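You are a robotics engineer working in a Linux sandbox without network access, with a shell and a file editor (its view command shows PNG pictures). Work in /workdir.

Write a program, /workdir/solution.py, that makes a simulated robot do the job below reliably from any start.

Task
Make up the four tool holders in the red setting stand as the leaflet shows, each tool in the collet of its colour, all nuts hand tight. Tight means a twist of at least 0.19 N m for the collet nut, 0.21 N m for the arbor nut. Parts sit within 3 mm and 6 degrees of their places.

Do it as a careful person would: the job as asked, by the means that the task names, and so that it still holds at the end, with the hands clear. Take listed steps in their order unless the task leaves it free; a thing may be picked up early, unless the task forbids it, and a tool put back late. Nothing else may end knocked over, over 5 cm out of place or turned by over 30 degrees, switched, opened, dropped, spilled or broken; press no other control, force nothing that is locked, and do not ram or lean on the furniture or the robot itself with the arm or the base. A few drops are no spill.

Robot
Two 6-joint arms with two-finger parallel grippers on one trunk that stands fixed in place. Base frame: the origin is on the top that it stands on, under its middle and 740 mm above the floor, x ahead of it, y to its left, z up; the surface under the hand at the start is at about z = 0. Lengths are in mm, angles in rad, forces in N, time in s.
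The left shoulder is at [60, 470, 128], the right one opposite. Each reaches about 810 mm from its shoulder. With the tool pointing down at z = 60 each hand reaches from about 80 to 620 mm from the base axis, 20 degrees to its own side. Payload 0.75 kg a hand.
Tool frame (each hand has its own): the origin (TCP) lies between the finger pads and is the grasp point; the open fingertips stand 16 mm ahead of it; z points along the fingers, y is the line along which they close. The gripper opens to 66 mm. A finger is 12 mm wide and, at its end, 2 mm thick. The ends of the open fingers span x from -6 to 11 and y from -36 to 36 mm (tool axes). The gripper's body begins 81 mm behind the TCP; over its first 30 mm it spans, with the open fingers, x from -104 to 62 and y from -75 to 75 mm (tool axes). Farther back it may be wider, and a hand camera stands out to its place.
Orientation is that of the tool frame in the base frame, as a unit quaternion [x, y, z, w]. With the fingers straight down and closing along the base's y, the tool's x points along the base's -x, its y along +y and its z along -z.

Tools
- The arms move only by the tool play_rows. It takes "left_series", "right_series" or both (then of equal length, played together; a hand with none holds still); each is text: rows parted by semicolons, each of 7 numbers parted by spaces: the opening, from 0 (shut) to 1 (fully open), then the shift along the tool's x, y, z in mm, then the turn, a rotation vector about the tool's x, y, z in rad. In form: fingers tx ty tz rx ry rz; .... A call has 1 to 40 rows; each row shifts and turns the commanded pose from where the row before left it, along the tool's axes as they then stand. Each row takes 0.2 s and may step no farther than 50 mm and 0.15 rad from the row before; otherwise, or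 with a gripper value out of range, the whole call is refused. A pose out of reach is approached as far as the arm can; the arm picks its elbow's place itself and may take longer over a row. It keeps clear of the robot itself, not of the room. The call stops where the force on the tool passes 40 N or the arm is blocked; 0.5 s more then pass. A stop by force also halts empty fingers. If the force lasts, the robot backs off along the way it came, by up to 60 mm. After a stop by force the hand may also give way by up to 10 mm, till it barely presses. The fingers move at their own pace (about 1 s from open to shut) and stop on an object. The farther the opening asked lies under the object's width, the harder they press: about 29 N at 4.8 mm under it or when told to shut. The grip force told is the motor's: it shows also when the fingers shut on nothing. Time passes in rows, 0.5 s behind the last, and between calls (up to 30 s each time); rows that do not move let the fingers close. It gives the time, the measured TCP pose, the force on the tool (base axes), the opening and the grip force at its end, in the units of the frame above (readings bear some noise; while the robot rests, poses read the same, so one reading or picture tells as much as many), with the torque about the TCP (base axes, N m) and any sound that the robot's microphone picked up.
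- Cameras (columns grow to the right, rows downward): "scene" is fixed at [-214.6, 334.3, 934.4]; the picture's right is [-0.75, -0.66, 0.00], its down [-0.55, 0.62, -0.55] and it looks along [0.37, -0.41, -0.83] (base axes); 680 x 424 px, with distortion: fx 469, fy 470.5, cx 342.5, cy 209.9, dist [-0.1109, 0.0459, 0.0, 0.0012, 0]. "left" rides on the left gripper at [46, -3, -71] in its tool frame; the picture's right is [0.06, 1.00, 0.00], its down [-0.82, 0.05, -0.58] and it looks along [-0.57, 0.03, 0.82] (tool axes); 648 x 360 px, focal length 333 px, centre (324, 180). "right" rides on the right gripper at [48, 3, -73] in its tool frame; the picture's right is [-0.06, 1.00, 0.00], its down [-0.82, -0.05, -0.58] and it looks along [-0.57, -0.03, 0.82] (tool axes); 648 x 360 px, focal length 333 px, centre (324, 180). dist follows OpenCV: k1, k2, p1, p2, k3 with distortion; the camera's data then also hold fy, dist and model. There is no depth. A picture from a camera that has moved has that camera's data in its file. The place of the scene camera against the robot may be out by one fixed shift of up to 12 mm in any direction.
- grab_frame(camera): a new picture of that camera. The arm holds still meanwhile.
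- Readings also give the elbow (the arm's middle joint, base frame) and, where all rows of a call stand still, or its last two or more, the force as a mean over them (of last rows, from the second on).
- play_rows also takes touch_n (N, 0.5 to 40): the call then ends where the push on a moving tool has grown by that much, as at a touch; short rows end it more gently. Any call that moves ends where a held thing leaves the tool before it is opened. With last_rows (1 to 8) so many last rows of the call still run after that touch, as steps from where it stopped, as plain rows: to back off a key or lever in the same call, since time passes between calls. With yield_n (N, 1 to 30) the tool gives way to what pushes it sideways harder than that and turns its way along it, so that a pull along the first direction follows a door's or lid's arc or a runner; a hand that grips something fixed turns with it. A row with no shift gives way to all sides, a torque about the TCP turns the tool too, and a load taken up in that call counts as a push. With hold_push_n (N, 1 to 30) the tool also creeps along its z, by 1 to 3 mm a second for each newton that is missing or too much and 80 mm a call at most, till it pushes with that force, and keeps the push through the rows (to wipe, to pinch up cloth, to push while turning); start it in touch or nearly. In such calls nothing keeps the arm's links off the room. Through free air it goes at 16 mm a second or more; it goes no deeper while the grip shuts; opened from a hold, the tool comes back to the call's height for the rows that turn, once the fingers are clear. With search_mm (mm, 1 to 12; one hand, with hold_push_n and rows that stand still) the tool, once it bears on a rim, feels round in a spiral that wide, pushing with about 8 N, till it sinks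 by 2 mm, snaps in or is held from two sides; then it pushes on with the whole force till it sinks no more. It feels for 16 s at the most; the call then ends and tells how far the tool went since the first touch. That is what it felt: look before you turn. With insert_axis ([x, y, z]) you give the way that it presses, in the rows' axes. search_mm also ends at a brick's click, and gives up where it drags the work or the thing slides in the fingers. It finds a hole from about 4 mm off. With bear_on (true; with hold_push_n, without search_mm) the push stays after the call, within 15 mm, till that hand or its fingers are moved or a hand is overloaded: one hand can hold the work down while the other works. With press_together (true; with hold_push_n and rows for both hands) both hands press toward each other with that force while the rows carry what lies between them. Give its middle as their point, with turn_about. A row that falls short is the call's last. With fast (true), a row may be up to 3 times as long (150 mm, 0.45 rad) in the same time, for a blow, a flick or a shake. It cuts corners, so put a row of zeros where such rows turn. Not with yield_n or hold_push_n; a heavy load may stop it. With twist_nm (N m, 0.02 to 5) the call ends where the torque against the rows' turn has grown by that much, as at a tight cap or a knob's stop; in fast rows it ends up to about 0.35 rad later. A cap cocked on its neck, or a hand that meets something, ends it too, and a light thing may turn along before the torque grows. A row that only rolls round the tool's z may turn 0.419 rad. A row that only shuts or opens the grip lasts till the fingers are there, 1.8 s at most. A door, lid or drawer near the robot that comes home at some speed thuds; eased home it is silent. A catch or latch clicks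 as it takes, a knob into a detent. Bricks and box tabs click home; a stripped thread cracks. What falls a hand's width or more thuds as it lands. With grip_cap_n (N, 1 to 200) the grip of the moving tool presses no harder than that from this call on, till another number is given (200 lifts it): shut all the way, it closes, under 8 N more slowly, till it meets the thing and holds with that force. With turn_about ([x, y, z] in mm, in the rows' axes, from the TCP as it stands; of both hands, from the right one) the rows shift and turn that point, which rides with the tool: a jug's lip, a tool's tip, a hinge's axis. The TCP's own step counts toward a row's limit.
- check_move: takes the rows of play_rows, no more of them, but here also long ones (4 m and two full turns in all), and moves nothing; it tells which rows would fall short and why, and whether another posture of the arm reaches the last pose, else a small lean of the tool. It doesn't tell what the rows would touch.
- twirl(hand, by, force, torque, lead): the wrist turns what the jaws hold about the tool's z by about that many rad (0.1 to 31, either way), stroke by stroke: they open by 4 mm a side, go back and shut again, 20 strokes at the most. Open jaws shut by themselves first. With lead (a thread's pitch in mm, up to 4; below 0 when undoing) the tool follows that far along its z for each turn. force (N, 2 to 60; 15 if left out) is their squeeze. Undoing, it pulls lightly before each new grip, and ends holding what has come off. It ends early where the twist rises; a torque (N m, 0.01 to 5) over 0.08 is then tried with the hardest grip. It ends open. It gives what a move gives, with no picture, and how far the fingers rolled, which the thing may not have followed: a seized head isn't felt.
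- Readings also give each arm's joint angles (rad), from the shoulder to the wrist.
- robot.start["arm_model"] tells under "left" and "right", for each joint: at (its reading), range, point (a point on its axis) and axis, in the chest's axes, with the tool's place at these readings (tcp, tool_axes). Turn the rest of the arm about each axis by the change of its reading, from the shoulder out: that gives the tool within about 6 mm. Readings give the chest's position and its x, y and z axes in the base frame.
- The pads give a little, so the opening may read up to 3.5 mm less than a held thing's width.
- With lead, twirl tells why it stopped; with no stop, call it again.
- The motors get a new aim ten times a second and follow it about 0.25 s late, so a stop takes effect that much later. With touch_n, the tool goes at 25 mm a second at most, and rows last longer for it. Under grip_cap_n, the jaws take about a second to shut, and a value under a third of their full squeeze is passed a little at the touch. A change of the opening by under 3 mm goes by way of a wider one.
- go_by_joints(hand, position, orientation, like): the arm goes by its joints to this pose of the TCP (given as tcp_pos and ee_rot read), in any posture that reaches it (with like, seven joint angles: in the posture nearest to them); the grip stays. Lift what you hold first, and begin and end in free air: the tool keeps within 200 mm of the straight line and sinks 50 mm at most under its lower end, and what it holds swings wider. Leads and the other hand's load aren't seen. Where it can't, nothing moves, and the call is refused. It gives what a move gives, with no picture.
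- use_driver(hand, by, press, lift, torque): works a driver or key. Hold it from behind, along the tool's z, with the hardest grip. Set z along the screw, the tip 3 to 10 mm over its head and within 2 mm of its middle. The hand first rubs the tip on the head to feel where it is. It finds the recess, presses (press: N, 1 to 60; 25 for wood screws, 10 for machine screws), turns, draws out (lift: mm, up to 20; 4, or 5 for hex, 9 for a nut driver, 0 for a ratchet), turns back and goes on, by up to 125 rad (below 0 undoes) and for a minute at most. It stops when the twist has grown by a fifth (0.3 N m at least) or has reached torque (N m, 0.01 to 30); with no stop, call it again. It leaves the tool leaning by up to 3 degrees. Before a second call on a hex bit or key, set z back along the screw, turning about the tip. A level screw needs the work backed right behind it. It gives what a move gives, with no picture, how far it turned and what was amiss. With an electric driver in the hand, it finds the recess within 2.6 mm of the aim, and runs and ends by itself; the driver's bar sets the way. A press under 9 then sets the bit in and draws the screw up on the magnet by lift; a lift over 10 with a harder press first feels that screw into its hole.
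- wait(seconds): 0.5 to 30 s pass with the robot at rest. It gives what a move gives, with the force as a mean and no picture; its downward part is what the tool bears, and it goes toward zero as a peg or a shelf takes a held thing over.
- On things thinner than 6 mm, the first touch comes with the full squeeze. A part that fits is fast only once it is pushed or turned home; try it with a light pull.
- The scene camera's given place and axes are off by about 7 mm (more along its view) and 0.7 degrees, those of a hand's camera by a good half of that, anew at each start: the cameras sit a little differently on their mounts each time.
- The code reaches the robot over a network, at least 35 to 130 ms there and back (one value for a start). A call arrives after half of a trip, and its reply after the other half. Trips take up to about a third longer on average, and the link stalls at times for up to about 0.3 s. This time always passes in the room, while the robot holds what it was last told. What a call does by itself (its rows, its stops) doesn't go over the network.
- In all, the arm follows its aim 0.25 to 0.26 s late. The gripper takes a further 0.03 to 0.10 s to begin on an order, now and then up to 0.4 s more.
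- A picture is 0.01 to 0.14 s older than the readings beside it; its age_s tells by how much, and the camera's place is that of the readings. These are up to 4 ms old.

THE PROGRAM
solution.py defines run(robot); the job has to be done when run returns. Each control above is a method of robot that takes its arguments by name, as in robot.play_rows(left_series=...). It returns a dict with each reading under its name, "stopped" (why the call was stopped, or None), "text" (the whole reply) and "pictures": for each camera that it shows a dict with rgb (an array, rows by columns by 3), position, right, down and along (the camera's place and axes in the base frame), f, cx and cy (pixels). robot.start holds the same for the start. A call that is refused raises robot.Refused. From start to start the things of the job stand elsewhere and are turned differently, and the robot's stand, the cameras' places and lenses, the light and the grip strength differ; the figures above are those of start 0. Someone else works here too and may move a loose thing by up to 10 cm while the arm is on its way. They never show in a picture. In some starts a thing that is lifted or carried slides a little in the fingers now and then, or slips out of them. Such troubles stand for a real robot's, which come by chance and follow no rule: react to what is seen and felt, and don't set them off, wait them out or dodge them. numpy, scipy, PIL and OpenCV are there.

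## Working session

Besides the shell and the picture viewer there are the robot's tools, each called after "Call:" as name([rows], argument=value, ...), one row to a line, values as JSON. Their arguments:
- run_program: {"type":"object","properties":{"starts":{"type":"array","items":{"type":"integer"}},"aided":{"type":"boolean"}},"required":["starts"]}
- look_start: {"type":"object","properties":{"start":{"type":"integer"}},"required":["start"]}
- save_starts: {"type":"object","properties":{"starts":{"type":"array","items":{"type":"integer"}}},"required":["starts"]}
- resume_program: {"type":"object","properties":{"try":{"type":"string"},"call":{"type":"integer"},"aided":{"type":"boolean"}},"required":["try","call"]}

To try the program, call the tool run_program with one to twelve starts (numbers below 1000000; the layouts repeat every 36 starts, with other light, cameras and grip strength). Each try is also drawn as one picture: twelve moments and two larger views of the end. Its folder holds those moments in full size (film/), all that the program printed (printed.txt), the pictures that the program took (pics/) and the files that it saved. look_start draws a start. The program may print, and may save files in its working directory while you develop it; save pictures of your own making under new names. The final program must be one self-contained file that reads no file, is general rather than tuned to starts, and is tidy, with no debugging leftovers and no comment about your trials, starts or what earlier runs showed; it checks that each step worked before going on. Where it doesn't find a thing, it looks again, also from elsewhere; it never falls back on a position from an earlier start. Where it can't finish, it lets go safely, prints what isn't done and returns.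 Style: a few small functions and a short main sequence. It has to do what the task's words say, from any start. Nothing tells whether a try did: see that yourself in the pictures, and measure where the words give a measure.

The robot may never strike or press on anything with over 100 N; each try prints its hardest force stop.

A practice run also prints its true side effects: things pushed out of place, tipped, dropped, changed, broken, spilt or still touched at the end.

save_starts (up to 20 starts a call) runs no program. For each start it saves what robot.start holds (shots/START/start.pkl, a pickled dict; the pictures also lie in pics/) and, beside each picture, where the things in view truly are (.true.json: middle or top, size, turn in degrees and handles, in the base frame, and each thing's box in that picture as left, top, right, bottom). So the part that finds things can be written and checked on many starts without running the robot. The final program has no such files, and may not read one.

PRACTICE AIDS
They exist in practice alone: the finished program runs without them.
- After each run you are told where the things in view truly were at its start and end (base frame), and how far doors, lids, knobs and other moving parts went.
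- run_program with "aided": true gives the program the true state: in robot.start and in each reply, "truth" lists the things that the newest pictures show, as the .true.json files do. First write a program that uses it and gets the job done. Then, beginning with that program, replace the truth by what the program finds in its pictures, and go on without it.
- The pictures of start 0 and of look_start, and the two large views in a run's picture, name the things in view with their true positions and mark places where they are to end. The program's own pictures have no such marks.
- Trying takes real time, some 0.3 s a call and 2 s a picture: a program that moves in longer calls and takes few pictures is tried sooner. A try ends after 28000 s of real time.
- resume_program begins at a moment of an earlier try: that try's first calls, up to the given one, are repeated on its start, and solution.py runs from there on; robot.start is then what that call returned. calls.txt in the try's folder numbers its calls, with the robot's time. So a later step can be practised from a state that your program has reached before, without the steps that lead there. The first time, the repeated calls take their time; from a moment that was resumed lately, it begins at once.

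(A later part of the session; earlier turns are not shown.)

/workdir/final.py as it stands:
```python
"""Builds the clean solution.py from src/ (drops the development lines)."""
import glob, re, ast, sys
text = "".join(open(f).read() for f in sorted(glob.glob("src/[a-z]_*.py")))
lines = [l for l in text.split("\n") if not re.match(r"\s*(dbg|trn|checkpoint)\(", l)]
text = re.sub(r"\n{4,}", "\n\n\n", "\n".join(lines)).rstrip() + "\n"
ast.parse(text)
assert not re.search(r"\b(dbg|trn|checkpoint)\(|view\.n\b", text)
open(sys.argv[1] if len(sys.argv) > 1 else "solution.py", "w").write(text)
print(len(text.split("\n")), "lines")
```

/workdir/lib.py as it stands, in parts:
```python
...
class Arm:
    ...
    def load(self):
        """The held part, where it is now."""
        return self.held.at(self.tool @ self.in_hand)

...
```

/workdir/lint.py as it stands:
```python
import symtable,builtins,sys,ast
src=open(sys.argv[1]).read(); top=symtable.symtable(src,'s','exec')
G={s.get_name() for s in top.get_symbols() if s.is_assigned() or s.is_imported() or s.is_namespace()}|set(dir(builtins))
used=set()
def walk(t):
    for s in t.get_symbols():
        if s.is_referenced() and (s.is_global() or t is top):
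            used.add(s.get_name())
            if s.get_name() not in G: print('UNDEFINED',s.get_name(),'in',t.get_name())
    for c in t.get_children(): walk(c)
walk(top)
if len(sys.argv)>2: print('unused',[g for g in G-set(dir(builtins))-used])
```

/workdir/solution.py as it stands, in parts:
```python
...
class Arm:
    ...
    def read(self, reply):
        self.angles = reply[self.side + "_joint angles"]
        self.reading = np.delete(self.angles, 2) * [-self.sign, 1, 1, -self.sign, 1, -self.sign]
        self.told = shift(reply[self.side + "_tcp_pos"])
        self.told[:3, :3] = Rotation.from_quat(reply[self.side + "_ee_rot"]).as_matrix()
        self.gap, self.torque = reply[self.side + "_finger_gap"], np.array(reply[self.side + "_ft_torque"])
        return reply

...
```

```bash
cd /workdir && python final.py && python lint.py solution.py x; cp -r src tmp/src_041; cp solution.py tmp/clean_041.py; md5sum solution.py; wc -l solution.py; grep -n "dbg\|trn(\|checkpoint\|truth\|open(" solution.py | head; diff tmp/clean_039.py solution.py | grep '^>' | cut -c1-170
```

```text
2591 lines
UNDEFINED self in top
UNDEFINED self in top
UNDEFINED points in top
unused ['run']
74ac9a2c5b24d554b117f728f0a3e580  solution.py
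2590 solution.py
1131:    def room_to_open(self, arm, joints):
1136:        opening = OPEN if self.room_to_open(arm, joints) else narrow
1137:        arm.opening = opening if self.room_to_open(arm, arm.joints) else min(arm.opening, opening)
> def likely_points(cell, views, marks, height, spreading, supports, suspect):
>     """Points at a height over each of the supports near which the views show a mark; if there is a suspect, only those around it."""
>         points.append(level[supported if suspect is None else length((level - suspect.mark)[:, :2]) < 50])
> def guesses(cell, views, kind, heights, slopes, suspect):
>     if suspect is not None:
>         yield suspect.pose
>     supports = (0, BOARD_TOP, PLATE_TOP, POT.top)[:2 if slopes is LAID_OUT else 3 if suspect is None else 4]
>         points = likely_points(cell, views, [image[..., 2] for image in images], height, spreading, supports, suspect)
> def candidates(cell, views, kind, slopes, suspect=None):
>     for pose in guesses(cell, views, kind, heights, slopes, suspect):
>             found.append((thing, match * (0.75 if suspect is not None and len(own) < len(views) else 1)))
>             taken += [thing] if match > CERTAIN and suspect is None else []
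>         if len(found) > (10 if suspect is not None else 9 if kind.name in HOLDERS else kind.count + 2):
>     if suspect is not None:
> def recognise(cell, views, names, slopes, suspect=None):
>     found = [entry for name in names if cell.missing(name) for entry in candidates(cell, views, KINDS[name], slopes, suspect)]
>         recognise(cell, close, HOLDERS if thing.name in HOLDERS else [thing.name], ANY_WAY, thing)
```

Call:
run_program(starts=[139,140,141,142,143,144,145,146,147,148], aided=false)

```text
start 139: the program ran to its end; ended at 1497 s after 1557 calls; force stops 0; side effects: none; picture: runs/041_start139/film.png
truly, at the start (base frame, mm): collet chuck middle [370.0, 443.0, 22.0], turned -158.0 degrees; yellow collet middle [536.0, -159.0, 17.0], turned -43.0 degrees; drill middle [453.0, -417.0, 56.0], turned -90.0 degrees; collet chuck middle [382.0, 345.0, 22.0], turned 5.0 degrees; blue collet middle [500.0, -489.0, 17.0], turned -50.0 degrees; reamer middle [453.0, -273.0, 58.0], turned -90.0 degrees; collet chuck middle [193.0, 157.0, 22.0], turned 70.0 degrees; end mill middle [453.0, -345.0, 50.0], turned -90.0 degrees; brush arbor middle [445.0, 124.0, 22.0], turned -97.0 degrees; spacer sleeve middle [250.0, -245.0, 32.0], turned -90.0 degrees; deburring brush middle [266.0, -308.0, 31.0], turned -78.0 degrees; brush washer middle [312.0, -423.0, 29.0], turned -119.0 degrees; collet nut middle [333.0, -273.0, 35.0], turned -90.0 degrees; collet nut middle [333.0, -345.0, 35.0], turned -90.0 degrees; collet nut middle [395.0, -397.0, 35.0], turned -163.0 degrees; arbor nut middle [250.0, -447.0, 31.0], turned -90.0 degrees
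truly, at the end (base frame, mm): collet chuck middle [295.0, 108.0, 77.0], turned -91.0 degrees; yellow collet middle [295.0, 107.0, 135.0], turned -62.0 degrees; drill middle [295.0, 107.0, 166.0], turned 175.0 degrees; collet chuck middle [295.0, -62.0, 77.0], turned -91.0 degrees; reamer middle [295.0, 23.0, 168.0], turned -57.0 degrees; collet chuck middle [295.0, 23.0, 77.0], turned 89.0 degrees; green collet middle [295.0, -63.0, 135.0], turned 103.0 degrees; end mill middle [295.0, -63.0, 160.0], turned -45.0 degrees; brush arbor middle [295.0, -148.0, 91.0], turned 89.0 degrees; spacer sleeve middle [295.0, -148.0, 126.0], turned 37.0 degrees; deburring brush middle [295.0, -148.0, 141.0], turned 18.0 degrees; brush washer middle [295.0, -148.0, 152.0], turned -30.0 degrees; collet nut middle [295.0, 108.0, 142.0], turned 162.0 degrees; collet nut middle [295.0, 23.0, 142.0], turned 82.0 degrees; collet nut middle [295.0, -62.0, 142.0], turned 17.0 degrees; arbor nut middle [295.0, -148.0, 164.0], turned 117.0 degrees
Starting over: the spacer has slipped out
Starting over: the right arm was stopped on its way
Starting over: the fingers do not get around the brush
All four holders are made up.

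start 140: the program ran to its end; ended at 1411 s after 1525 calls; force stops 0; side effects: none; picture: runs/041_start140/film.png
truly, at the start (base frame, mm): collet chuck middle [96.0, 233.0, 23.0], turned 163.0 degrees; yellow collet middle [179.0, 23.0, 17.0], turned -1.0 degrees; drill middle [350.0, -337.0, 56.0], turned -104.0 degrees; collet chuck middle [396.0, 201.0, 22.0], turned -152.0 degrees; blue collet middle [458.0, -86.0, 17.0], turned -177.0 degrees; collet chuck middle [414.0, 299.0, 22.0], turned -156.0 degrees; green collet middle [524.0, -168.0, 17.0], turned -78.0 degrees; end mill middle [368.0, -268.0, 50.0], turned -104.0 degrees; brush arbor middle [407.0, 586.0, 22.0], turned 115.0 degrees; spacer sleeve middle [196.0, -120.0, 32.0], turned -104.0 degrees; deburring brush middle [178.0, -188.0, 31.0], turned -104.0 degrees; brush washer middle [160.0, -259.0, 29.0], turned -104.0 degrees; collet nut middle [289.0, -147.0, 35.0], turned 27.0 degrees; collet nut middle [264.0, -237.0, 35.0], turned 110.0 degrees; collet nut middle [233.0, -307.0, 35.0], turned -104.0 degrees; arbor nut middle [146.0, -316.0, 31.0], turned -104.0 degrees
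truly, at the end (base frame, mm): collet chuck middle [295.0, 87.0, 77.0], turned -91.0 degrees; yellow collet middle [295.0, 257.0, 135.0], turned 13.0 degrees; drill middle [295.0, 257.0, 166.0], turned 143.0 degrees; collet chuck middle [295.0, 257.0, 77.0], turned -91.0 degrees; blue collet middle [295.0, 172.0, 135.0], turned 26.0 degrees; reamer middle [294.0, 172.0, 168.0], turned 134.0 degrees; collet chuck middle [295.0, 173.0, 77.0], turned 89.0 degrees; green collet middle [295.0, 88.0, 135.0], turned -28.0 degrees; end mill middle [295.0, 88.0, 160.0], turned 116.0 degrees; brush arbor middle [295.0, 2.0, 91.0], turned -91.0 degrees; spacer sleeve middle [295.0, 2.0, 126.0], turned -114.0 degrees; deburring brush middle [295.0, 2.0, 141.0], turned -106.0 degrees; brush washer middle [295.0, 2.0, 152.0], turned -107.0 degrees; collet nut middle [295.0, 173.0, 142.0], turned -163.0 degrees; collet nut middle [295.0, 87.0, 142.0], turned -58.0 degrees; collet nut middle [295.0, 257.0, 142.0], turned 118.0 degrees
All four holders are made up.

start 141: the program ran to its end; ended at 1580 s after 1605 calls; force stops 0; side effects: none; picture: runs/041_start141/film.png
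truly, at the start (base frame, mm): collet chuck middle [286.0, 456.0, 22.0], turned 178.0 degrees; yellow collet middle [404.0, -63.0, 17.0], turned -6.0 degrees; drill middle [418.0, -360.0, 56.0], turned -90.0 degrees; collet chuck middle [273.0, 347.0, 22.0], turned 151.0 degrees; blue collet middle [305.0, -505.0, 17.0], turned -143.0 degrees; reamer middle [418.0, -216.0, 58.0], turned -90.0 degrees; collet chuck middle [164.0, 216.0, 20.0], turned -41.0 degrees; green collet middle [529.0, -382.0, 17.0], turned 121.0 degrees; end mill middle [418.0, -288.0, 50.0], turned -90.0 degrees; brush arbor middle [371.0, 198.0, 22.0], turned 33.0 degrees; spacer sleeve middle [215.0, -187.0, 32.0], turned -90.0 degrees; brush washer middle [215.0, -330.0, 29.0], turned -90.0 degrees; collet nut middle [298.0, -216.0, 35.0], turned -90.0 degrees; collet nut middle [352.0, -286.0, 35.0], turned 75.0 degrees; collet nut middle [298.0, -360.0, 35.0], turned -90.0 degrees; arbor nut middle [215.0, -389.0, 31.0], turned -90.0 degrees
truly, at the end (base frame, mm): collet chuck middle [295.0, 157.0, 77.0], turned -91.0 degrees; yellow collet middle [295.0, 157.0, 135.0], turned 34.0 degrees; drill middle [296.0, 157.0, 166.0], turned 178.0 degrees; collet chuck middle [295.0, 73.0, 77.0], turned -91.0 degrees; blue collet middle [295.0, 72.0, 135.0], turned 55.0 degrees; reamer middle [295.0, 73.0, 168.0], turned -65.0 degrees; collet chuck middle [295.0, -13.0, 77.0], turned -91.0 degrees; end mill middle [296.0, -12.0, 160.0], turned -57.0 degrees; brush arbor middle [295.0, -97.0, 91.0], turned -91.0 degrees; spacer sleeve middle [295.0, -97.0, 126.0], turned -128.0 degrees; deburring brush middle [295.0, -97.0, 141.0], turned -90.0 degrees; brush washer middle [295.0,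 -97.0, 152.0], turned -85.0 degrees; collet nut middle [295.0, 157.0, 142.0], turned -161.0 degrees; collet nut middle [295.0, -13.0, 142.0], turned -95.0 degrees; collet nut middle [295.0, 73.0, 142.0], turned -173.0 degrees; arbor nut middle [295.0, -97.0, 164.0], turned 39.0 degrees
Starting over: the left arm was stopped on its way
Starting over: the fingers missed the blue collet
Starting over: the right arm was stopped on its way
Starting over: the collet nut has slipped out
Starting over: the right arm was stopped on its way
All four holders are made up.

start 142: the program ran to its end; ended at 1622 s after 1762 calls; force stops 0; side effects: none; picture: runs/041_start142/film.png
truly, at the start (base frame, mm): collet chuck middle [436.0, 141.0, 22.0], turned -30.0 degrees; yellow collet middle [131.0, 70.0, 17.0], turned -30.0 degrees; drill middle [448.0, -273.0, 56.0], turned -89.0 degrees; collet chuck middle [442.0, 308.0, 22.0], turned 126.0 degrees; reamer middle [446.0, -129.0, 58.0], turned -89.0 degrees; collet chuck middle [167.0, 67.0, 22.0], turned 105.0 degrees; green collet middle [140.0, 22.0, 17.0], turned 27.0 degrees; end mill middle [447.0, -201.0, 50.0], turned -89.0 degrees; brush arbor middle [395.0, 228.0, 22.0], turned 172.0 degrees; spacer sleeve middle [243.0, -103.0, 32.0], turned -89.0 degrees; deburring brush middle [244.0, -173.0, 31.0], turned -89.0 degrees; brush washer middle [245.0, -246.0, 29.0], turned -89.0 degrees; collet nut middle [326.0, -130.0, 35.0], turned -89.0 degrees; collet nut middle [327.0, -202.0, 35.0], turned -89.0 degrees; collet nut middle [358.0, -266.0, 35.0], turned 180.0 degrees; arbor nut middle [245.0, -305.0, 31.0], turned -89.0 degrees
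truly, at the end (base frame, mm): collet chuck middle [295.0, 173.0, 77.0], turned 89.0 degrees; drill middle [295.0, 258.0, 166.0], turned -172.0 degrees; collet chuck middle [295.0, 88.0, 77.0], turned 89.0 degrees; blue collet middle [295.0, 173.0, 135.0], turned 145.0 degrees; reamer middle [295.0, 172.0, 168.0], turned 38.0 degrees; collet chuck middle [295.0, 258.0, 77.0], turned 89.0 degrees; green collet middle [296.0, 88.0, 135.0], turned 0.0 degrees; end mill middle [295.0, 88.0, 160.0], turned -54.0 degrees; brush arbor middle [295.0, 2.0, 91.0], turned 89.0 degrees; spacer sleeve middle [295.0, 2.0, 126.0], turned -129.0 degrees; deburring brush middle [295.0, 2.0, 141.0], turned -84.0 degrees; brush washer middle [295.0, 2.0, 152.0], turned -76.0 degrees; collet nut middle [295.0, 258.0, 142.0], turned 115.0 degrees; collet nut middle [295.0, 173.0, 142.0], turned 81.0 degrees; collet nut middle [295.0, 88.0, 142.0], turned -46.0 degrees; arbor nut middle [295.0, 2.0, 164.0], turned 91.0 degrees
Starting over: the chuck was not where it had been
Starting over: the right hand was stopped
Starting over: the right hand was stopped
All four holders are made up.

start 143: the program ran to its end; ended at 1635 s after 1568 calls; force stops 0; side effects: none; picture: runs/041_start143/film.png
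truly, at the start (base frame, mm): collet chuck middle [369.0, 64.0, 23.0], turned 12.0 degrees; yellow collet middle [409.0, 53.0, 17.0], turned 48.0 degrees; drill middle [304.0, -341.0, 56.0], turned -107.0 degrees; collet chuck middle [250.0, 582.0, 22.0], turned -176.0 degrees; blue collet middle [656.0, -202.0, 17.0], turned 72.0 degrees; reamer middle [346.0, -203.0, 58.0], turned -107.0 degrees; collet chuck middle [432.0, 190.0, 22.0], turned -79.0 degrees; green collet middle [335.0, -371.0, 17.0], turned -106.0 degrees; end mill middle [325.0, -272.0, 50.0], turned -107.0 degrees; brush arbor middle [384.0, 343.0, 23.0], turned -122.0 degrees; spacer sleeve middle [160.0, -117.0, 32.0], turned -107.0 degrees; deburring brush middle [139.0, -184.0, 31.0], turned -107.0 degrees; brush washer middle [118.0, -253.0, 29.0], turned -107.0 degrees; collet nut middle [231.0, -168.0, 35.0], turned -107.0 degrees; collet nut middle [210.0, -237.0, 35.0], turned -107.0 degrees; collet nut middle [189.0, -305.0, 35.0], turned -107.0 degrees
truly, at the end (base frame, mm): collet chuck middle [295.0, 257.0, 77.0], turned 89.0 degrees; drill middle [295.0, 257.0, 166.0], turned 111.0 degrees; collet chuck middle [295.0, 87.0, 77.0], turned -91.0 degrees; blue collet middle [295.0, 172.0, 135.0], turned 103.0 degrees; reamer middle [295.0, 172.0, 168.0], turned 144.0 degrees; collet chuck middle [295.0, 172.0, 77.0], turned 89.0 degrees; green collet middle [295.0, 87.0, 135.0], turned 150.0 degrees; end mill middle [296.0, 87.0, 160.0], turned 90.0 degrees; brush arbor middle [295.0, 2.0, 91.0], turned -91.0 degrees; spacer sleeve middle [295.0, 3.0, 126.0], turned -122.0 degrees; deburring brush middle [295.0, 3.0, 141.0], turned -123.0 degrees; brush washer middle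 [295.0, 3.0, 152.0], turned -124.0 degrees; collet nut middle [295.0, 172.0, 142.0], turned 40.0 degrees; collet nut middle [295.0, 87.0, 142.0], turned 55.0 degrees; collet nut middle [295.0, 257.0, 142.0], turned 77.0 degrees; arbor nut middle [295.0, 2.0, 164.0], turned 40.0 degrees
Starting over: the yellow collet was not where it had been
All four holders are made up.

start 144: the program ran to its end; ended at 1592 s after 1527 calls; force stops 1, the hardest at 44 N; side effects: none; picture: runs/041_start144/film.png
truly, at the start (base frame, mm): collet chuck middle [167.0, 158.0, 22.0], turned -90.0 degrees; yellow collet middle [491.0, -497.0, 17.0], turned -177.0 degrees; drill middle [415.0, -369.0, 56.0], turned -88.0 degrees; collet chuck middle [185.0, 236.0, 22.0], turned 129.0 degrees; blue collet middle [502.0, -370.0, 17.0], turned 143.0 degrees; reamer middle [410.0, -225.0, 58.0], turned -88.0 degrees; collet chuck middle [376.0, -5.0, 20.0], turned 145.0 degrees; green collet middle [438.0, -116.0, 17.0], turned -142.0 degrees; end mill middle [412.0, -297.0, 50.0], turned -88.0 degrees; brush arbor middle [373.0, 217.0, 23.0], turned -111.0 degrees; spacer sleeve middle [206.0, -205.0, 32.0], turned -88.0 degrees; deburring brush middle [208.0, -275.0, 31.0], turned -88.0 degrees; brush washer middle [211.0, -348.0, 29.0], turned -88.0 degrees; collet nut middle [356.0, -210.0, 35.0], turned 162.0 degrees; collet nut middle [293.0, -302.0, 35.0], turned -88.0 degrees; collet nut middle [307.0, -393.0, 35.0], turned -164.0 degrees
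truly, at the end (base frame, mm): collet chuck middle [295.0, -12.0, 77.0], turned 89.0 degrees; yellow collet middle [295.0, 158.0, 135.0], turned 94.0 degrees; drill middle [295.0, 158.0, 166.0], turned 158.0 degrees; collet chuck middle [295.0, 73.0, 77.0], turned -91.0 degrees; blue collet middle [295.0, 73.0, 135.0], turned 111.0 degrees; reamer middle [295.0, 73.0, 168.0], turned -60.0 degrees; collet chuck middle [295.0, 158.0, 77.0], turned 89.0 degrees; end mill middle [295.0, -12.0, 160.0], turned -51.0 degrees; brush arbor middle [295.0, -97.0, 91.0], turned 89.0 degrees; spacer sleeve middle [295.0, -97.0, 126.0], turned -111.0 degrees; deburring brush middle [295.0, -97.0, 141.0], turned -83.0 degrees; brush washer middle [295.0, -97.0, 152.0], turned -64.0 degrees; collet nut middle [295.0, -12.0, 142.0], turned -12.0 degrees; collet nut middle [295.0, 73.0, 142.0], turned -176.0 degrees; collet nut middle [295.0, 158.0, 142.0], turned 120.0 degrees; arbor nut middle [295.0, -97.0, 164.0], turned 107.0 degrees
Starting over: the left hand was stopped
Starting over: the chuck was not where it had been
Starting over: the right arm cannot reach
All four holders are made up.

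start 145: the program ran to its end; ended at 1401 s after 1415 calls; force stops 0; side effects: none; picture: runs/041_start145/film.png
truly, at the start (base frame, mm): collet chuck middle [354.0, 326.0, 22.0], turned 114.0 degrees; yellow collet middle [165.0, -159.0, 17.0], turned -92.0 degrees; drill middle [435.0, -464.0, 56.0], turned -90.0 degrees; collet chuck middle [216.0, 7.0, 22.0], turned -85.0 degrees; blue collet middle [511.0, -454.0, 17.0], turned 13.0 degrees; reamer middle [435.0, -320.0, 58.0], turned -90.0 degrees; collet chuck middle [403.0, 3.0, 20.0], turned 42.0 degrees; green collet middle [392.0, -564.0, 17.0], turned -131.0 degrees; end mill middle [435.0, -392.0, 50.0], turned -90.0 degrees; brush arbor middle [77.0, 214.0, 22.0], turned 165.0 degrees; spacer sleeve middle [232.0, -292.0, 32.0], turned -90.0 degrees; deburring brush middle [242.0, -355.0, 31.0], turned 163.0 degrees; brush washer middle [232.0, -435.0, 29.0], turned -90.0 degrees; collet nut middle [369.0, -310.0, 35.0], turned 139.0 degrees; collet nut middle [315.0, -392.0, 35.0], turned -90.0 degrees; collet nut middle [294.0, -484.0, 35.0], turned 151.0 degrees
truly, at the end (base frame, mm): collet chuck middle [295.0, -27.0, 77.0], turned -91.0 degrees; yellow collet middle [295.0, 57.0, 135.0], turned -93.0 degrees; drill middle [295.0, 57.0, 166.0], turned -23.0 degrees; collet chuck middle [295.0, 57.0, 77.0], turned 89.0 degrees; blue collet middle [295.0, -27.0, 135.0], turned -75.0 degrees; reamer middle [295.0, -27.0, 168.0], turned -45.0 degrees; collet chuck middle [295.0, -112.0, 77.0], turned 89.0 degrees; green collet middle [295.0, -112.0, 135.0], turned -62.0 degrees; end mill middle [294.0, -112.0, 160.0], turned -54.0 degrees; brush arbor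 middle [295.0, -197.0, 91.0], turned 89.0 degrees; deburring brush middle [295.0, -198.0, 141.0], turned 176.0 degrees; brush washer middle [295.0, -198.0, 152.0], turned -108.0 degrees; collet nut middle [295.0, -27.0, 142.0], turned -32.0 degrees; collet nut middle [295.0, 57.0, 142.0], turned 104.0 degrees; collet nut middle [295.0, -112.0, 142.0], turned -23.0 degrees; arbor nut middle [295.0, -197.0, 164.0], turned 124.0 degrees
Starting over: the collet nut was not where it had been
All four holders are made up.

start 146: the program ran to its end; ended at 1763 s after 2097 calls; force stops 0; side effects: none; picture: runs/041_start146/film.png
truly, at the start (base frame, mm): collet chuck middle [500.0, 308.0, 22.0], turned 32.0 degrees; yellow collet middle [408.0, 54.0, 17.0], turned 147.0 degrees; drill middle [453.0, -317.0, 56.0], turned -90.0 degrees; collet chuck middle [184.0, 298.0, 22.0], turned 112.0 degrees; blue collet middle [156.0, -295.0, 17.0], turned 151.0 degrees; reamer middle [453.0, -173.0, 58.0], turned -90.0 degrees; collet chuck middle [171.0, 90.0, 22.0], turned 73.0 degrees; green collet middle [442.0, -17.0, 17.0], turned -168.0 degrees; end mill middle [453.0, -245.0, 50.0], turned -90.0 degrees; brush arbor middle [375.0, 237.0, 22.0], turned -54.0 degrees; spacer sleeve middle [389.0, -206.0, 32.0], turned 102.0 degrees; deburring brush middle [250.0, -215.0, 31.0], turned -90.0 degrees; brush washer middle [250.0, -288.0, 29.0], turned -90.0 degrees; collet nut middle [333.0, -173.0, 35.0], turned -90.0 degrees; collet nut middle [326.0, -255.0, 35.0], turned -77.0 degrees; collet nut middle [333.0, -317.0, 35.0], turned -90.0 degrees
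truly, at the end (base frame, mm): collet chuck middle [295.0, 207.0, 77.0], turned -91.0 degrees; collet chuck middle [295.0, 122.0, 77.0], turned 89.0 degrees; blue collet middle [296.0, 122.0, 135.0], turned -61.0 degrees; reamer middle [295.0, 122.0, 168.0], turned -46.0 degrees; collet chuck middle [295.0, 38.0, 77.0], turned 89.0 degrees; green collet middle [295.0, 37.0, 135.0], turned -154.0 degrees; end mill middle [295.0, 37.0, 160.0], turned -51.0 degrees; brush arbor middle [295.0, -48.0, 91.0], turned -91.0 degrees; spacer sleeve middle [295.0, -47.0, 126.0], turned 129.0 degrees; deburring brush middle [295.0, -47.0, 141.0], turned -86.0 degrees; brush washer middle [295.0, -47.0, 152.0], turned -80.0 degrees; collet nut middle [295.0, 207.0, 142.0], turned 96.0 degrees; collet nut middle [295.0, 122.0, 142.0], turned 64.0 degrees; collet nut middle [295.0, 38.0, 142.0], turned 95.0 degrees; arbor nut middle [295.0, -48.0, 164.0], turned 100.0 degrees; holder carrier middle [337.0, 368.0, 40.0], turned -92.0 degrees
Starting over: the reamer does not go in
Starting over: the reamer was not where it had been
All four holders are made up.

start 147: the program ran to its end; ended at 1520 s after 1601 calls; force stops 0; side effects: none; picture: runs/041_start147/film.png
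truly, at the start (base frame, mm): collet chuck middle [423.0, 271.0, 22.0], turned -147.0 degrees; yellow collet middle [371.0, -28.0, 17.0], turned 0.0 degrees; drill middle [443.0, -275.0, 56.0], turned -91.0 degrees; collet chuck middle [312.0, 593.0, 23.0], turned 34.0 degrees; blue collet middle [598.0, -165.0, 17.0], turned -53.0 degrees; reamer middle [446.0, -131.0, 58.0], turned -91.0 degrees; collet chuck middle [441.0, 147.0, 22.0], turned 132.0 degrees; green collet middle [476.0, -368.0, 17.0], turned -62.0 degrees; end mill middle [444.0, -203.0, 50.0], turned -91.0 degrees; brush arbor middle [194.0, 233.0, 22.0], turned -72.0 degrees; spacer sleeve middle [222.0, -112.0, 32.0], turned -7.0 degrees; deburring brush middle [242.0, -169.0, 31.0], turned -91.0 degrees; brush washer middle [241.0, -242.0, 29.0], turned -91.0 degrees; collet nut middle [326.0, -129.0, 35.0], turned -91.0 degrees; collet nut middle [324.0, -201.0, 35.0], turned -91.0 degrees; collet nut middle [300.0, -280.0, 35.0], turned 28.0 degrees
truly, at the end (base frame, mm): collet chuck middle [295.0, 257.0, 77.0], turned 89.0 degrees; yellow collet middle [295.0, 258.0, 135.0], turned 89.0 degrees; drill middle [296.0, 258.0, 166.0], turned 165.0 degrees; collet chuck middle [295.0, 88.0, 77.0], turned -91.0 degrees; blue collet middle [295.0, 172.0, 135.0], turned -91.0 degrees; reamer middle [295.0, 172.0, 168.0], turned 173.0 degrees; collet chuck middle [295.0, 172.0, 77.0], turned -91.0 degrees; green collet middle [295.0, 88.0, 135.0], turned -8.0 degrees; end mill middle [295.0, 88.0, 160.0], turned 155.0 degrees; brush arbor middle [295.0, 2.0, 91.0], turned 89.0 degrees; spacer sleeve middle [295.0, 2.0, 126.0], turned -46.0 degrees; deburring brush middle [295.0, 2.0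, 141.0], turned -92.0 degrees; brush washer middle [295.0, 3.0, 152.0], turned -85.0 degrees; collet nut middle [295.0, 88.0, 142.0], turned 71.0 degrees; collet nut middle [295.0, 257.0, 142.0], turned 125.0 degrees; collet nut middle [295.0, 172.0, 142.0], turned 166.0 degrees
Starting over: the fingers missed the green collet
All four holders are made up.

start 148: the program ran to its end; ended at 1714 s after 1838 calls; force stops 0; side effects: none; picture: runs/041_start148/film.png
truly, at the start (base frame, mm): collet chuck middle [259.0, 296.0, 22.0], turned -13.0 degrees; yellow collet middle [182.0, 103.0, 17.0], turned -64.0 degrees; drill middle [422.0, -308.0, 56.0], turned -89.0 degrees; collet chuck middle [439.0, 484.0, 22.0], turned -177.0 degrees; blue collet middle [462.0, 116.0, 17.0], turned 176.0 degrees; reamer middle [419.0, -164.0, 58.0], turned -89.0 degrees; collet chuck middle [174.0, 207.0, 22.0], turned -16.0 degrees; green collet middle [303.0, -473.0, 17.0], turned -47.0 degrees; end mill middle [421.0, -236.0, 50.0], turned -89.0 degrees; brush arbor middle [240.0, 390.0, 22.0], turned 79.0 degrees; spacer sleeve middle [216.0, -140.0, 32.0], turned -89.0 degrees; deburring brush middle [217.0, -210.0, 31.0], turned -89.0 degrees; brush washer middle [219.0, -283.0, 29.0], turned -89.0 degrees; collet nut middle [299.0, -167.0, 35.0], turned -89.0 degrees; collet nut middle [301.0, -238.0, 35.0], turned -89.0 degrees; collet nut middle [316.0, -304.0, 35.0], turned -45.0 degrees
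truly, at the end (base frame, mm): collet chuck middle [295.0, 207.0, 77.0], turned 89.0 degrees; yellow collet middle [295.0, 206.0, 135.0], turned -1.0 degrees; drill middle [295.0, 207.0, 166.0], turned -176.0 degrees; collet chuck middle [295.0, 123.0, 77.0], turned -91.0 degrees; reamer middle [295.0, 123.0, 168.0], turned 126.0 degrees; collet chuck middle [295.0, 37.0, 77.0], turned 89.0 degrees; green collet middle [295.0, 37.0, 135.0], turned 23.0 degrees; end mill middle [295.0, 38.0, 160.0], turned -41.0 degrees; brush arbor middle [295.0, -48.0, 91.0], turned 89.0 degrees; spacer sleeve middle [295.0, -48.0, 126.0], turned -119.0 degrees; deburring brush middle [295.0, -48.0, 141.0], turned -127.0 degrees; brush washer middle [295.0, -48.0, 152.0], turned -117.0 degrees; collet nut middle [295.0, 207.0, 142.0], turned 94.0 degrees; collet nut middle [295.0, 123.0, 142.0], turned 65.0 degrees; collet nut middle [295.0, 37.0, 142.0], turned -164.0 degrees; arbor nut middle [295.0, -48.0, 164.0], turned 55.0 degrees
Starting over: the right arm cannot reach
Starting over: the chuck cannot be given as it is held
Putting down: there is no place for the chuck
Starting over: the reamer has slipped out
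Starting over: the left hand was stopped
Starting over: the reamer has slipped out
Starting over: the right hand was stopped
All four holders are made up.
```

View /workdir/runs/041_start146/film.png

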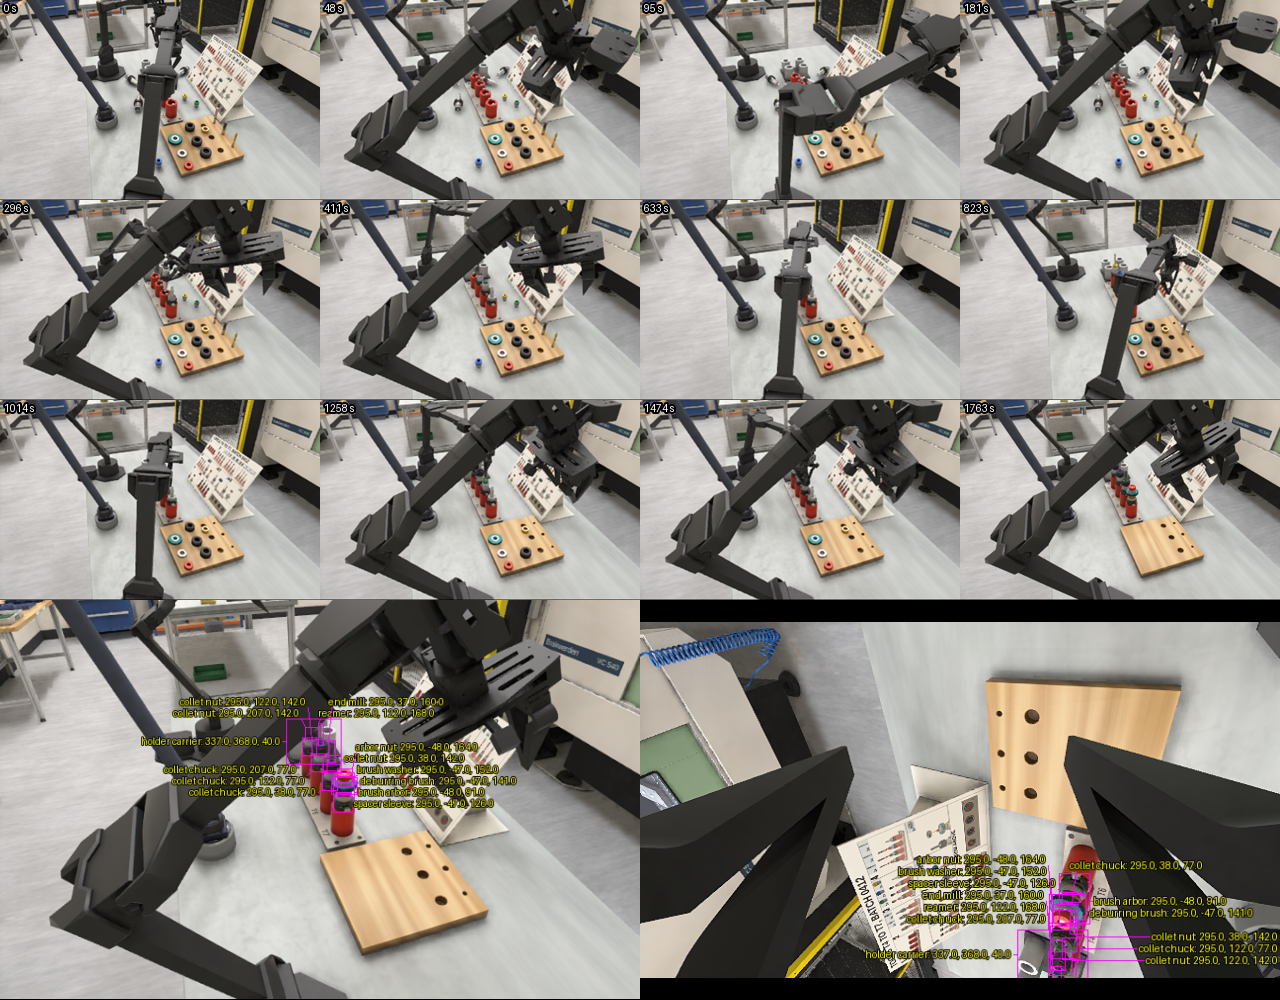

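```bash
cd /workdir; ls runs/041_start146 runs/041_start146/film; python - <<'EOF'
import cv2,glob
for f in sorted(glob.glob('runs/041_start146/film/*')): print(f,cv2.imread(f).shape if f.endswith(('png','jpg')) else '')
EOF
```

```text
runs/041_start146:
calls.txt
film
film.png
pics
printed.txt
solution.py

runs/041_start146/film:
00_0s.png
01_48s.png
02_95s.png
03_181s.png
04_296s.png
05_411s.png
06_633s.png
07_823s.png
08_1014s.png
09_1258s.png
10_1474s.png
11_1763s.png
runs/041_start146/film/00_0s.png (400, 640, 3)
runs/041_start146/film/01_48s.png (400, 640, 3)
runs/041_start146/film/02_95s.png (400, 640, 3)
runs/041_start146/film/03_181s.png (400, 640, 3)
runs/041_start146/film/04_296s.png (400, 640, 3)
runs/041_start146/film/05_411s.png (400, 640, 3)
runs/041_start146/film/06_633s.png (400, 640, 3)
runs/041_start146/film/07_823s.png (400, 640, 3)
runs/041_start146/film/08_1014s.png (400, 640, 3)
runs/041_start146/film/09_1258s.png (400, 640, 3)
runs/041_start146/film/10_1474s.png (400, 640, 3)
runs/041_start146/film/11_1763s.png (400, 640, 3)
```

```bash
cd /workdir && cat > t138.py <<'EOF'
import cv2,glob,json,sys,numpy as np
T4={139:107,140:257,141:157,142:258,143:257,144:158,145:57,146:207,147:257,148:207}
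rows=[]
for s,y4 in T4.items():
    fs=sorted(glob.glob('runs/041_start%d/pics/*_[lr]*.png'%s),key=lambda f:-int(f.split('/')[-1].split('_')[0]))
    row=[]
    for k in range(4):
        p=np.array([295,y4-85*k,150.])
        for f in fs:
            j=json.load(open(f[:-4]+'.json')); d=p-j['position']
            c=np.array([d@j['right'],d@j['down'],d@j['along']]); r=np.linalg.norm(d)
            if c[2]<50 or r>260 or -d[2]/r>0.75: continue
            u,v=333*c[:2]/c[2]+[324,180]; h=int(333*60/c[2])
            if 200<u<448 and 20<v<200:
                im=cv2.copyMakeBorder(cv2.imread(f),200,200,200,200,cv2.BORDER_CONSTANT)
                im=cv2.resize(im[int(v)+200-h:int(v)+200+h,int(u)+200-h:int(u)+200+h],(160,160),interpolation=cv2.INTER_AREA if h>80 else cv2.INTER_CUBIC)
                cv2.putText(im,'%d T%d #%s'%(s,k+4,f.split('/')[-1].split('_')[0]),(2,12),0,0.42,(0,255,255),1); row.append(im); break
        else: row.append(np.zeros((160,160,3),np.uint8))
    rows.append(np.hstack(row))
cv2.imwrite('tmp/a.png',np.hstack([np.vstack(rows[:5]),np.vstack(rows[5:])]))
EOF
python t138.py; for s in 139 140 141 142 143 144 145 146 147 148; do echo $s $(grep -ci "thud\|crack" runs/041_start$s/calls.txt); done; head -c 600 runs/041_start144/calls.txt
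```

```text
139 0
140 0
141 0
142 0
143 0
144 0
145 0
146 0
147 0
148 0
1 1.0 s go_by_joints
2 1.2 s check_move
3 1.3 s check_move
4 4.0 s play_rows
5 4.8 s go_by_joints
6 5.0 s check_move
7 5.1 s check_move
8 9.3 s play_rows
9 9.5 s grab_frame
10 10.0 s check_move
11 10.1 s check_move
12 12.2 s play_rows
13 12.3 s grab_frame
14 12.6 s check_move
15 12.8 s check_move
16 14.0 s play_rows
17 14.1 s grab_frame
18 14.4 s check_move
19 14.6 s check_move
20 21.3 s play_rows
21 21.5 s grab_frame
22 21.8 s check_move
23 21.9 s check_move
24 23.6 s play_rows
25 23.7 s grab_frame
26 24.1 s check_move
27 24.2 s check_move
28 26.1 s play_rows
29 26.2 s grab_frame
30 26.5 s ch
```

View /workdir/tmp/a.png

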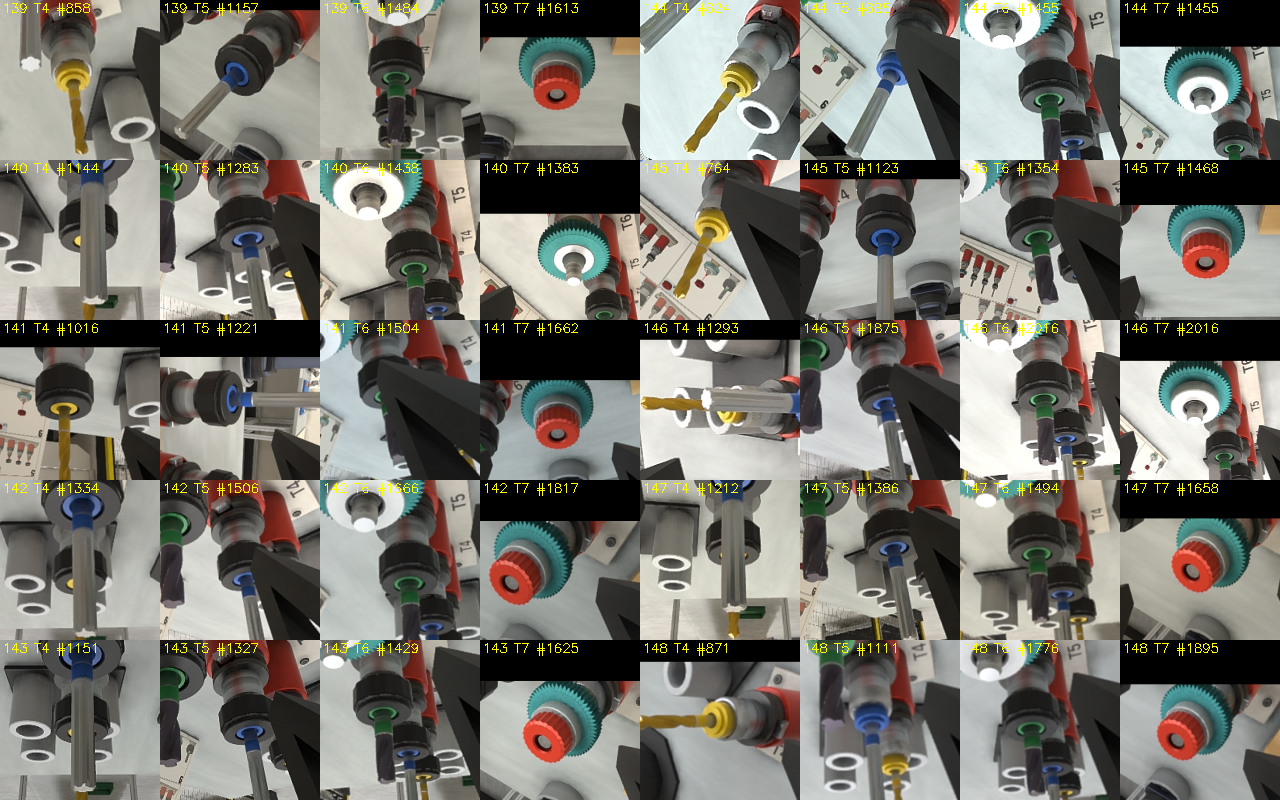

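```bash
cd /workdir && python - <<'EOF'
import cv2,glob,json,numpy as np
def pics(s): return sorted(glob.glob('runs/041_start%d/pics/*_[lr]*.png'%s),key=lambda f:-int(f.split('/')[-1].split('_')[0]))
ims=[cv2.imread(pics(140)[0])]; print(pics(140)[0])
p=np.array([295,207,175.])
for f in pics(146):
    j=json.load(open(f[:-4]+'.json')); d=p-j['position']; c=np.array([d@j['right'],d@j['down'],d@j['along']])
    u,v=333*c[:2]/c[2]+[324,180]
    if c[2]>50 and np.linalg.norm(d)<330 and 150<u<500 and 20<v<260 and len(ims)<4: ims.append(cv2.imread(f)); print(f)
cv2.imwrite('tmp/a.png',np.vstack([np.hstack(ims[:2]),np.hstack(ims[2:4])]))
EOF
cat runs/041_start144/printed.txt; cmp solution.py runs/041_start144/solution.py && echo same
```

```text
runs/041_start140/pics/1579_right.png
runs/041_start146/pics/1875_left.png
runs/041_start146/pics/1698_left.png
runs/041_start146/pics/1587_left.png
Starting over: the left hand was stopped
Starting over: the chuck was not where it had been
Starting over: the right arm cannot reach
All four holders are made up.
same
```

View /workdir/tmp/a.png

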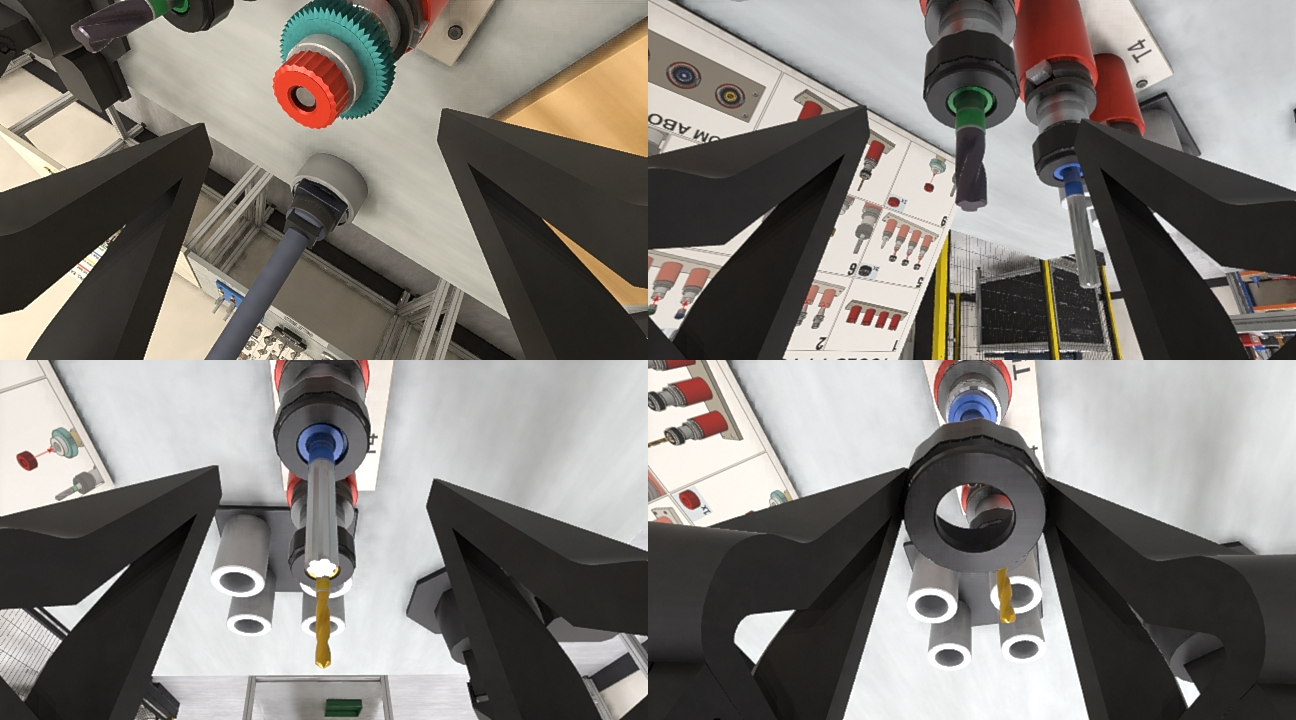

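```bash
cd /workdir && md5sum solution.py tmp/clean_041.py && head -32 solution.py | cut -c1-170; echo ...; grep -n "#" solution.py | grep -v "# -----" | cut -c1-175; echo; grep -nE "\bopen\(|pickle|imread|imwrite|np\.load|np\.save|truth|traceback|__import__|os\." solution.py; grep -n "print(" solution.py | cut -c1-150; python -c "import ast;ast.parse(open('solution.py').read());print('parses')"
```

```text
74ac9a2c5b24d554b117f728f0a3e580  solution.py
74ac9a2c5b24d554b117f728f0a3e580  tmp/clean_041.py
"""Makes up the four tool holders in the red setting stand.

Both arms first calibrate their joints and hand cameras on the stand and survey the table. Each part is then
looked at from close by, carried to its place in the leaflet's order and checked there.
Lengths are in mm, angles in rad. A pose is a 4 x 4 matrix; a part's z runs along its axis, upward when fitted.
"""
from contextlib import suppress
from functools import cached_property, lru_cache
from itertools import combinations_with_replacement

import cv2
import numpy as np
from scipy.optimize import least_squares
from scipy.spatial.transform import Rotation
from scipy.stats import gmean

X, Y, Z = 0, 1, 2
UP = np.array([0.0, 0.0, 1.0])


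class Trouble(Exception):
    """A step did not work."""


class Lost(Exception):
    """A part that is needed is nowhere to be found."""


# ---------------------------------------------------------------- poses

def spin(axis, angle):
    """Pose(s) turned about one axis."""
...
111:# Look of each material: hue and its tolerance (degrees), range of saturation, range of brightness (table = 1).
227:PLATE, PLATE_TOP = np.array([(-54, -180), (39, 180)]), 12.0   # two corners of the plate under the pots, and its height
278:# Heights of the parts' origins over the table: when fitted, and when the fingers let go of them or begin to screw.
355:# Outline of a finger as its camera sees it: tool x, y beyond half the opening, z.
359:# Plans of the table have rows along x and columns along y.
580:# The joints stay in these ranges, clear of their stops, a straight elbow and a straight wrist.
583:# By friction each joint trails its command by so much, and by a share of its sag on top.
585:STIFFNESS = np.array([43.0, 265.0, 227.0, 40.0, 37.0, 20.0])   # N m for each rad
821:HAND_POINTS = np.vstack([box((-24, -75, -100), (24, 75, -80), 17),      # rail
822:                         box((36, -18, -92), (62, 18, -68), 18),        # camera
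823:                         box((-118, -27, -134), (-45, 27, -98), 19),    # bracket
1441:# Slopes at which short parts, cutters and holders are sought: as laid out, as fallen, and in any way.
1445:# Pixels within which edges are sought, step by step.
1447:# Matches below which a part counts as absent, above which it counts as found, and above which there is no doubt.
1751:SLANT, OVER = (35, 45, 55), (125, 135, 145)   # these set a fallen part upright, a quarter turn at a time
1783:SLIDE = 12.0   # room for a cutter that has slid in the fingers unseen
1920:    stages = [(goal, gives, 0.0)]   # each with the cost from there on
2018:    if in_hole and not stacked and seen.axis[Z] > np.cos(0.05):   # so slight a lean is mostly an error of the fit
2348:# Twist read at the wrist (N m), with about 0.1 of its own friction: the aim, and the least that counts as tight.
2571:# Each part with the number of its pot, T4 being the first.

2469:                print("Putting down:", trouble)
2526:            print("Starting over:", trouble)
2585:        print(lost)
2588:        print("Not done:", ", ".join(f"{name} at T{number + 4}" for name, number in to_do))
2590:        print("All four holders are made up.")
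parses
```

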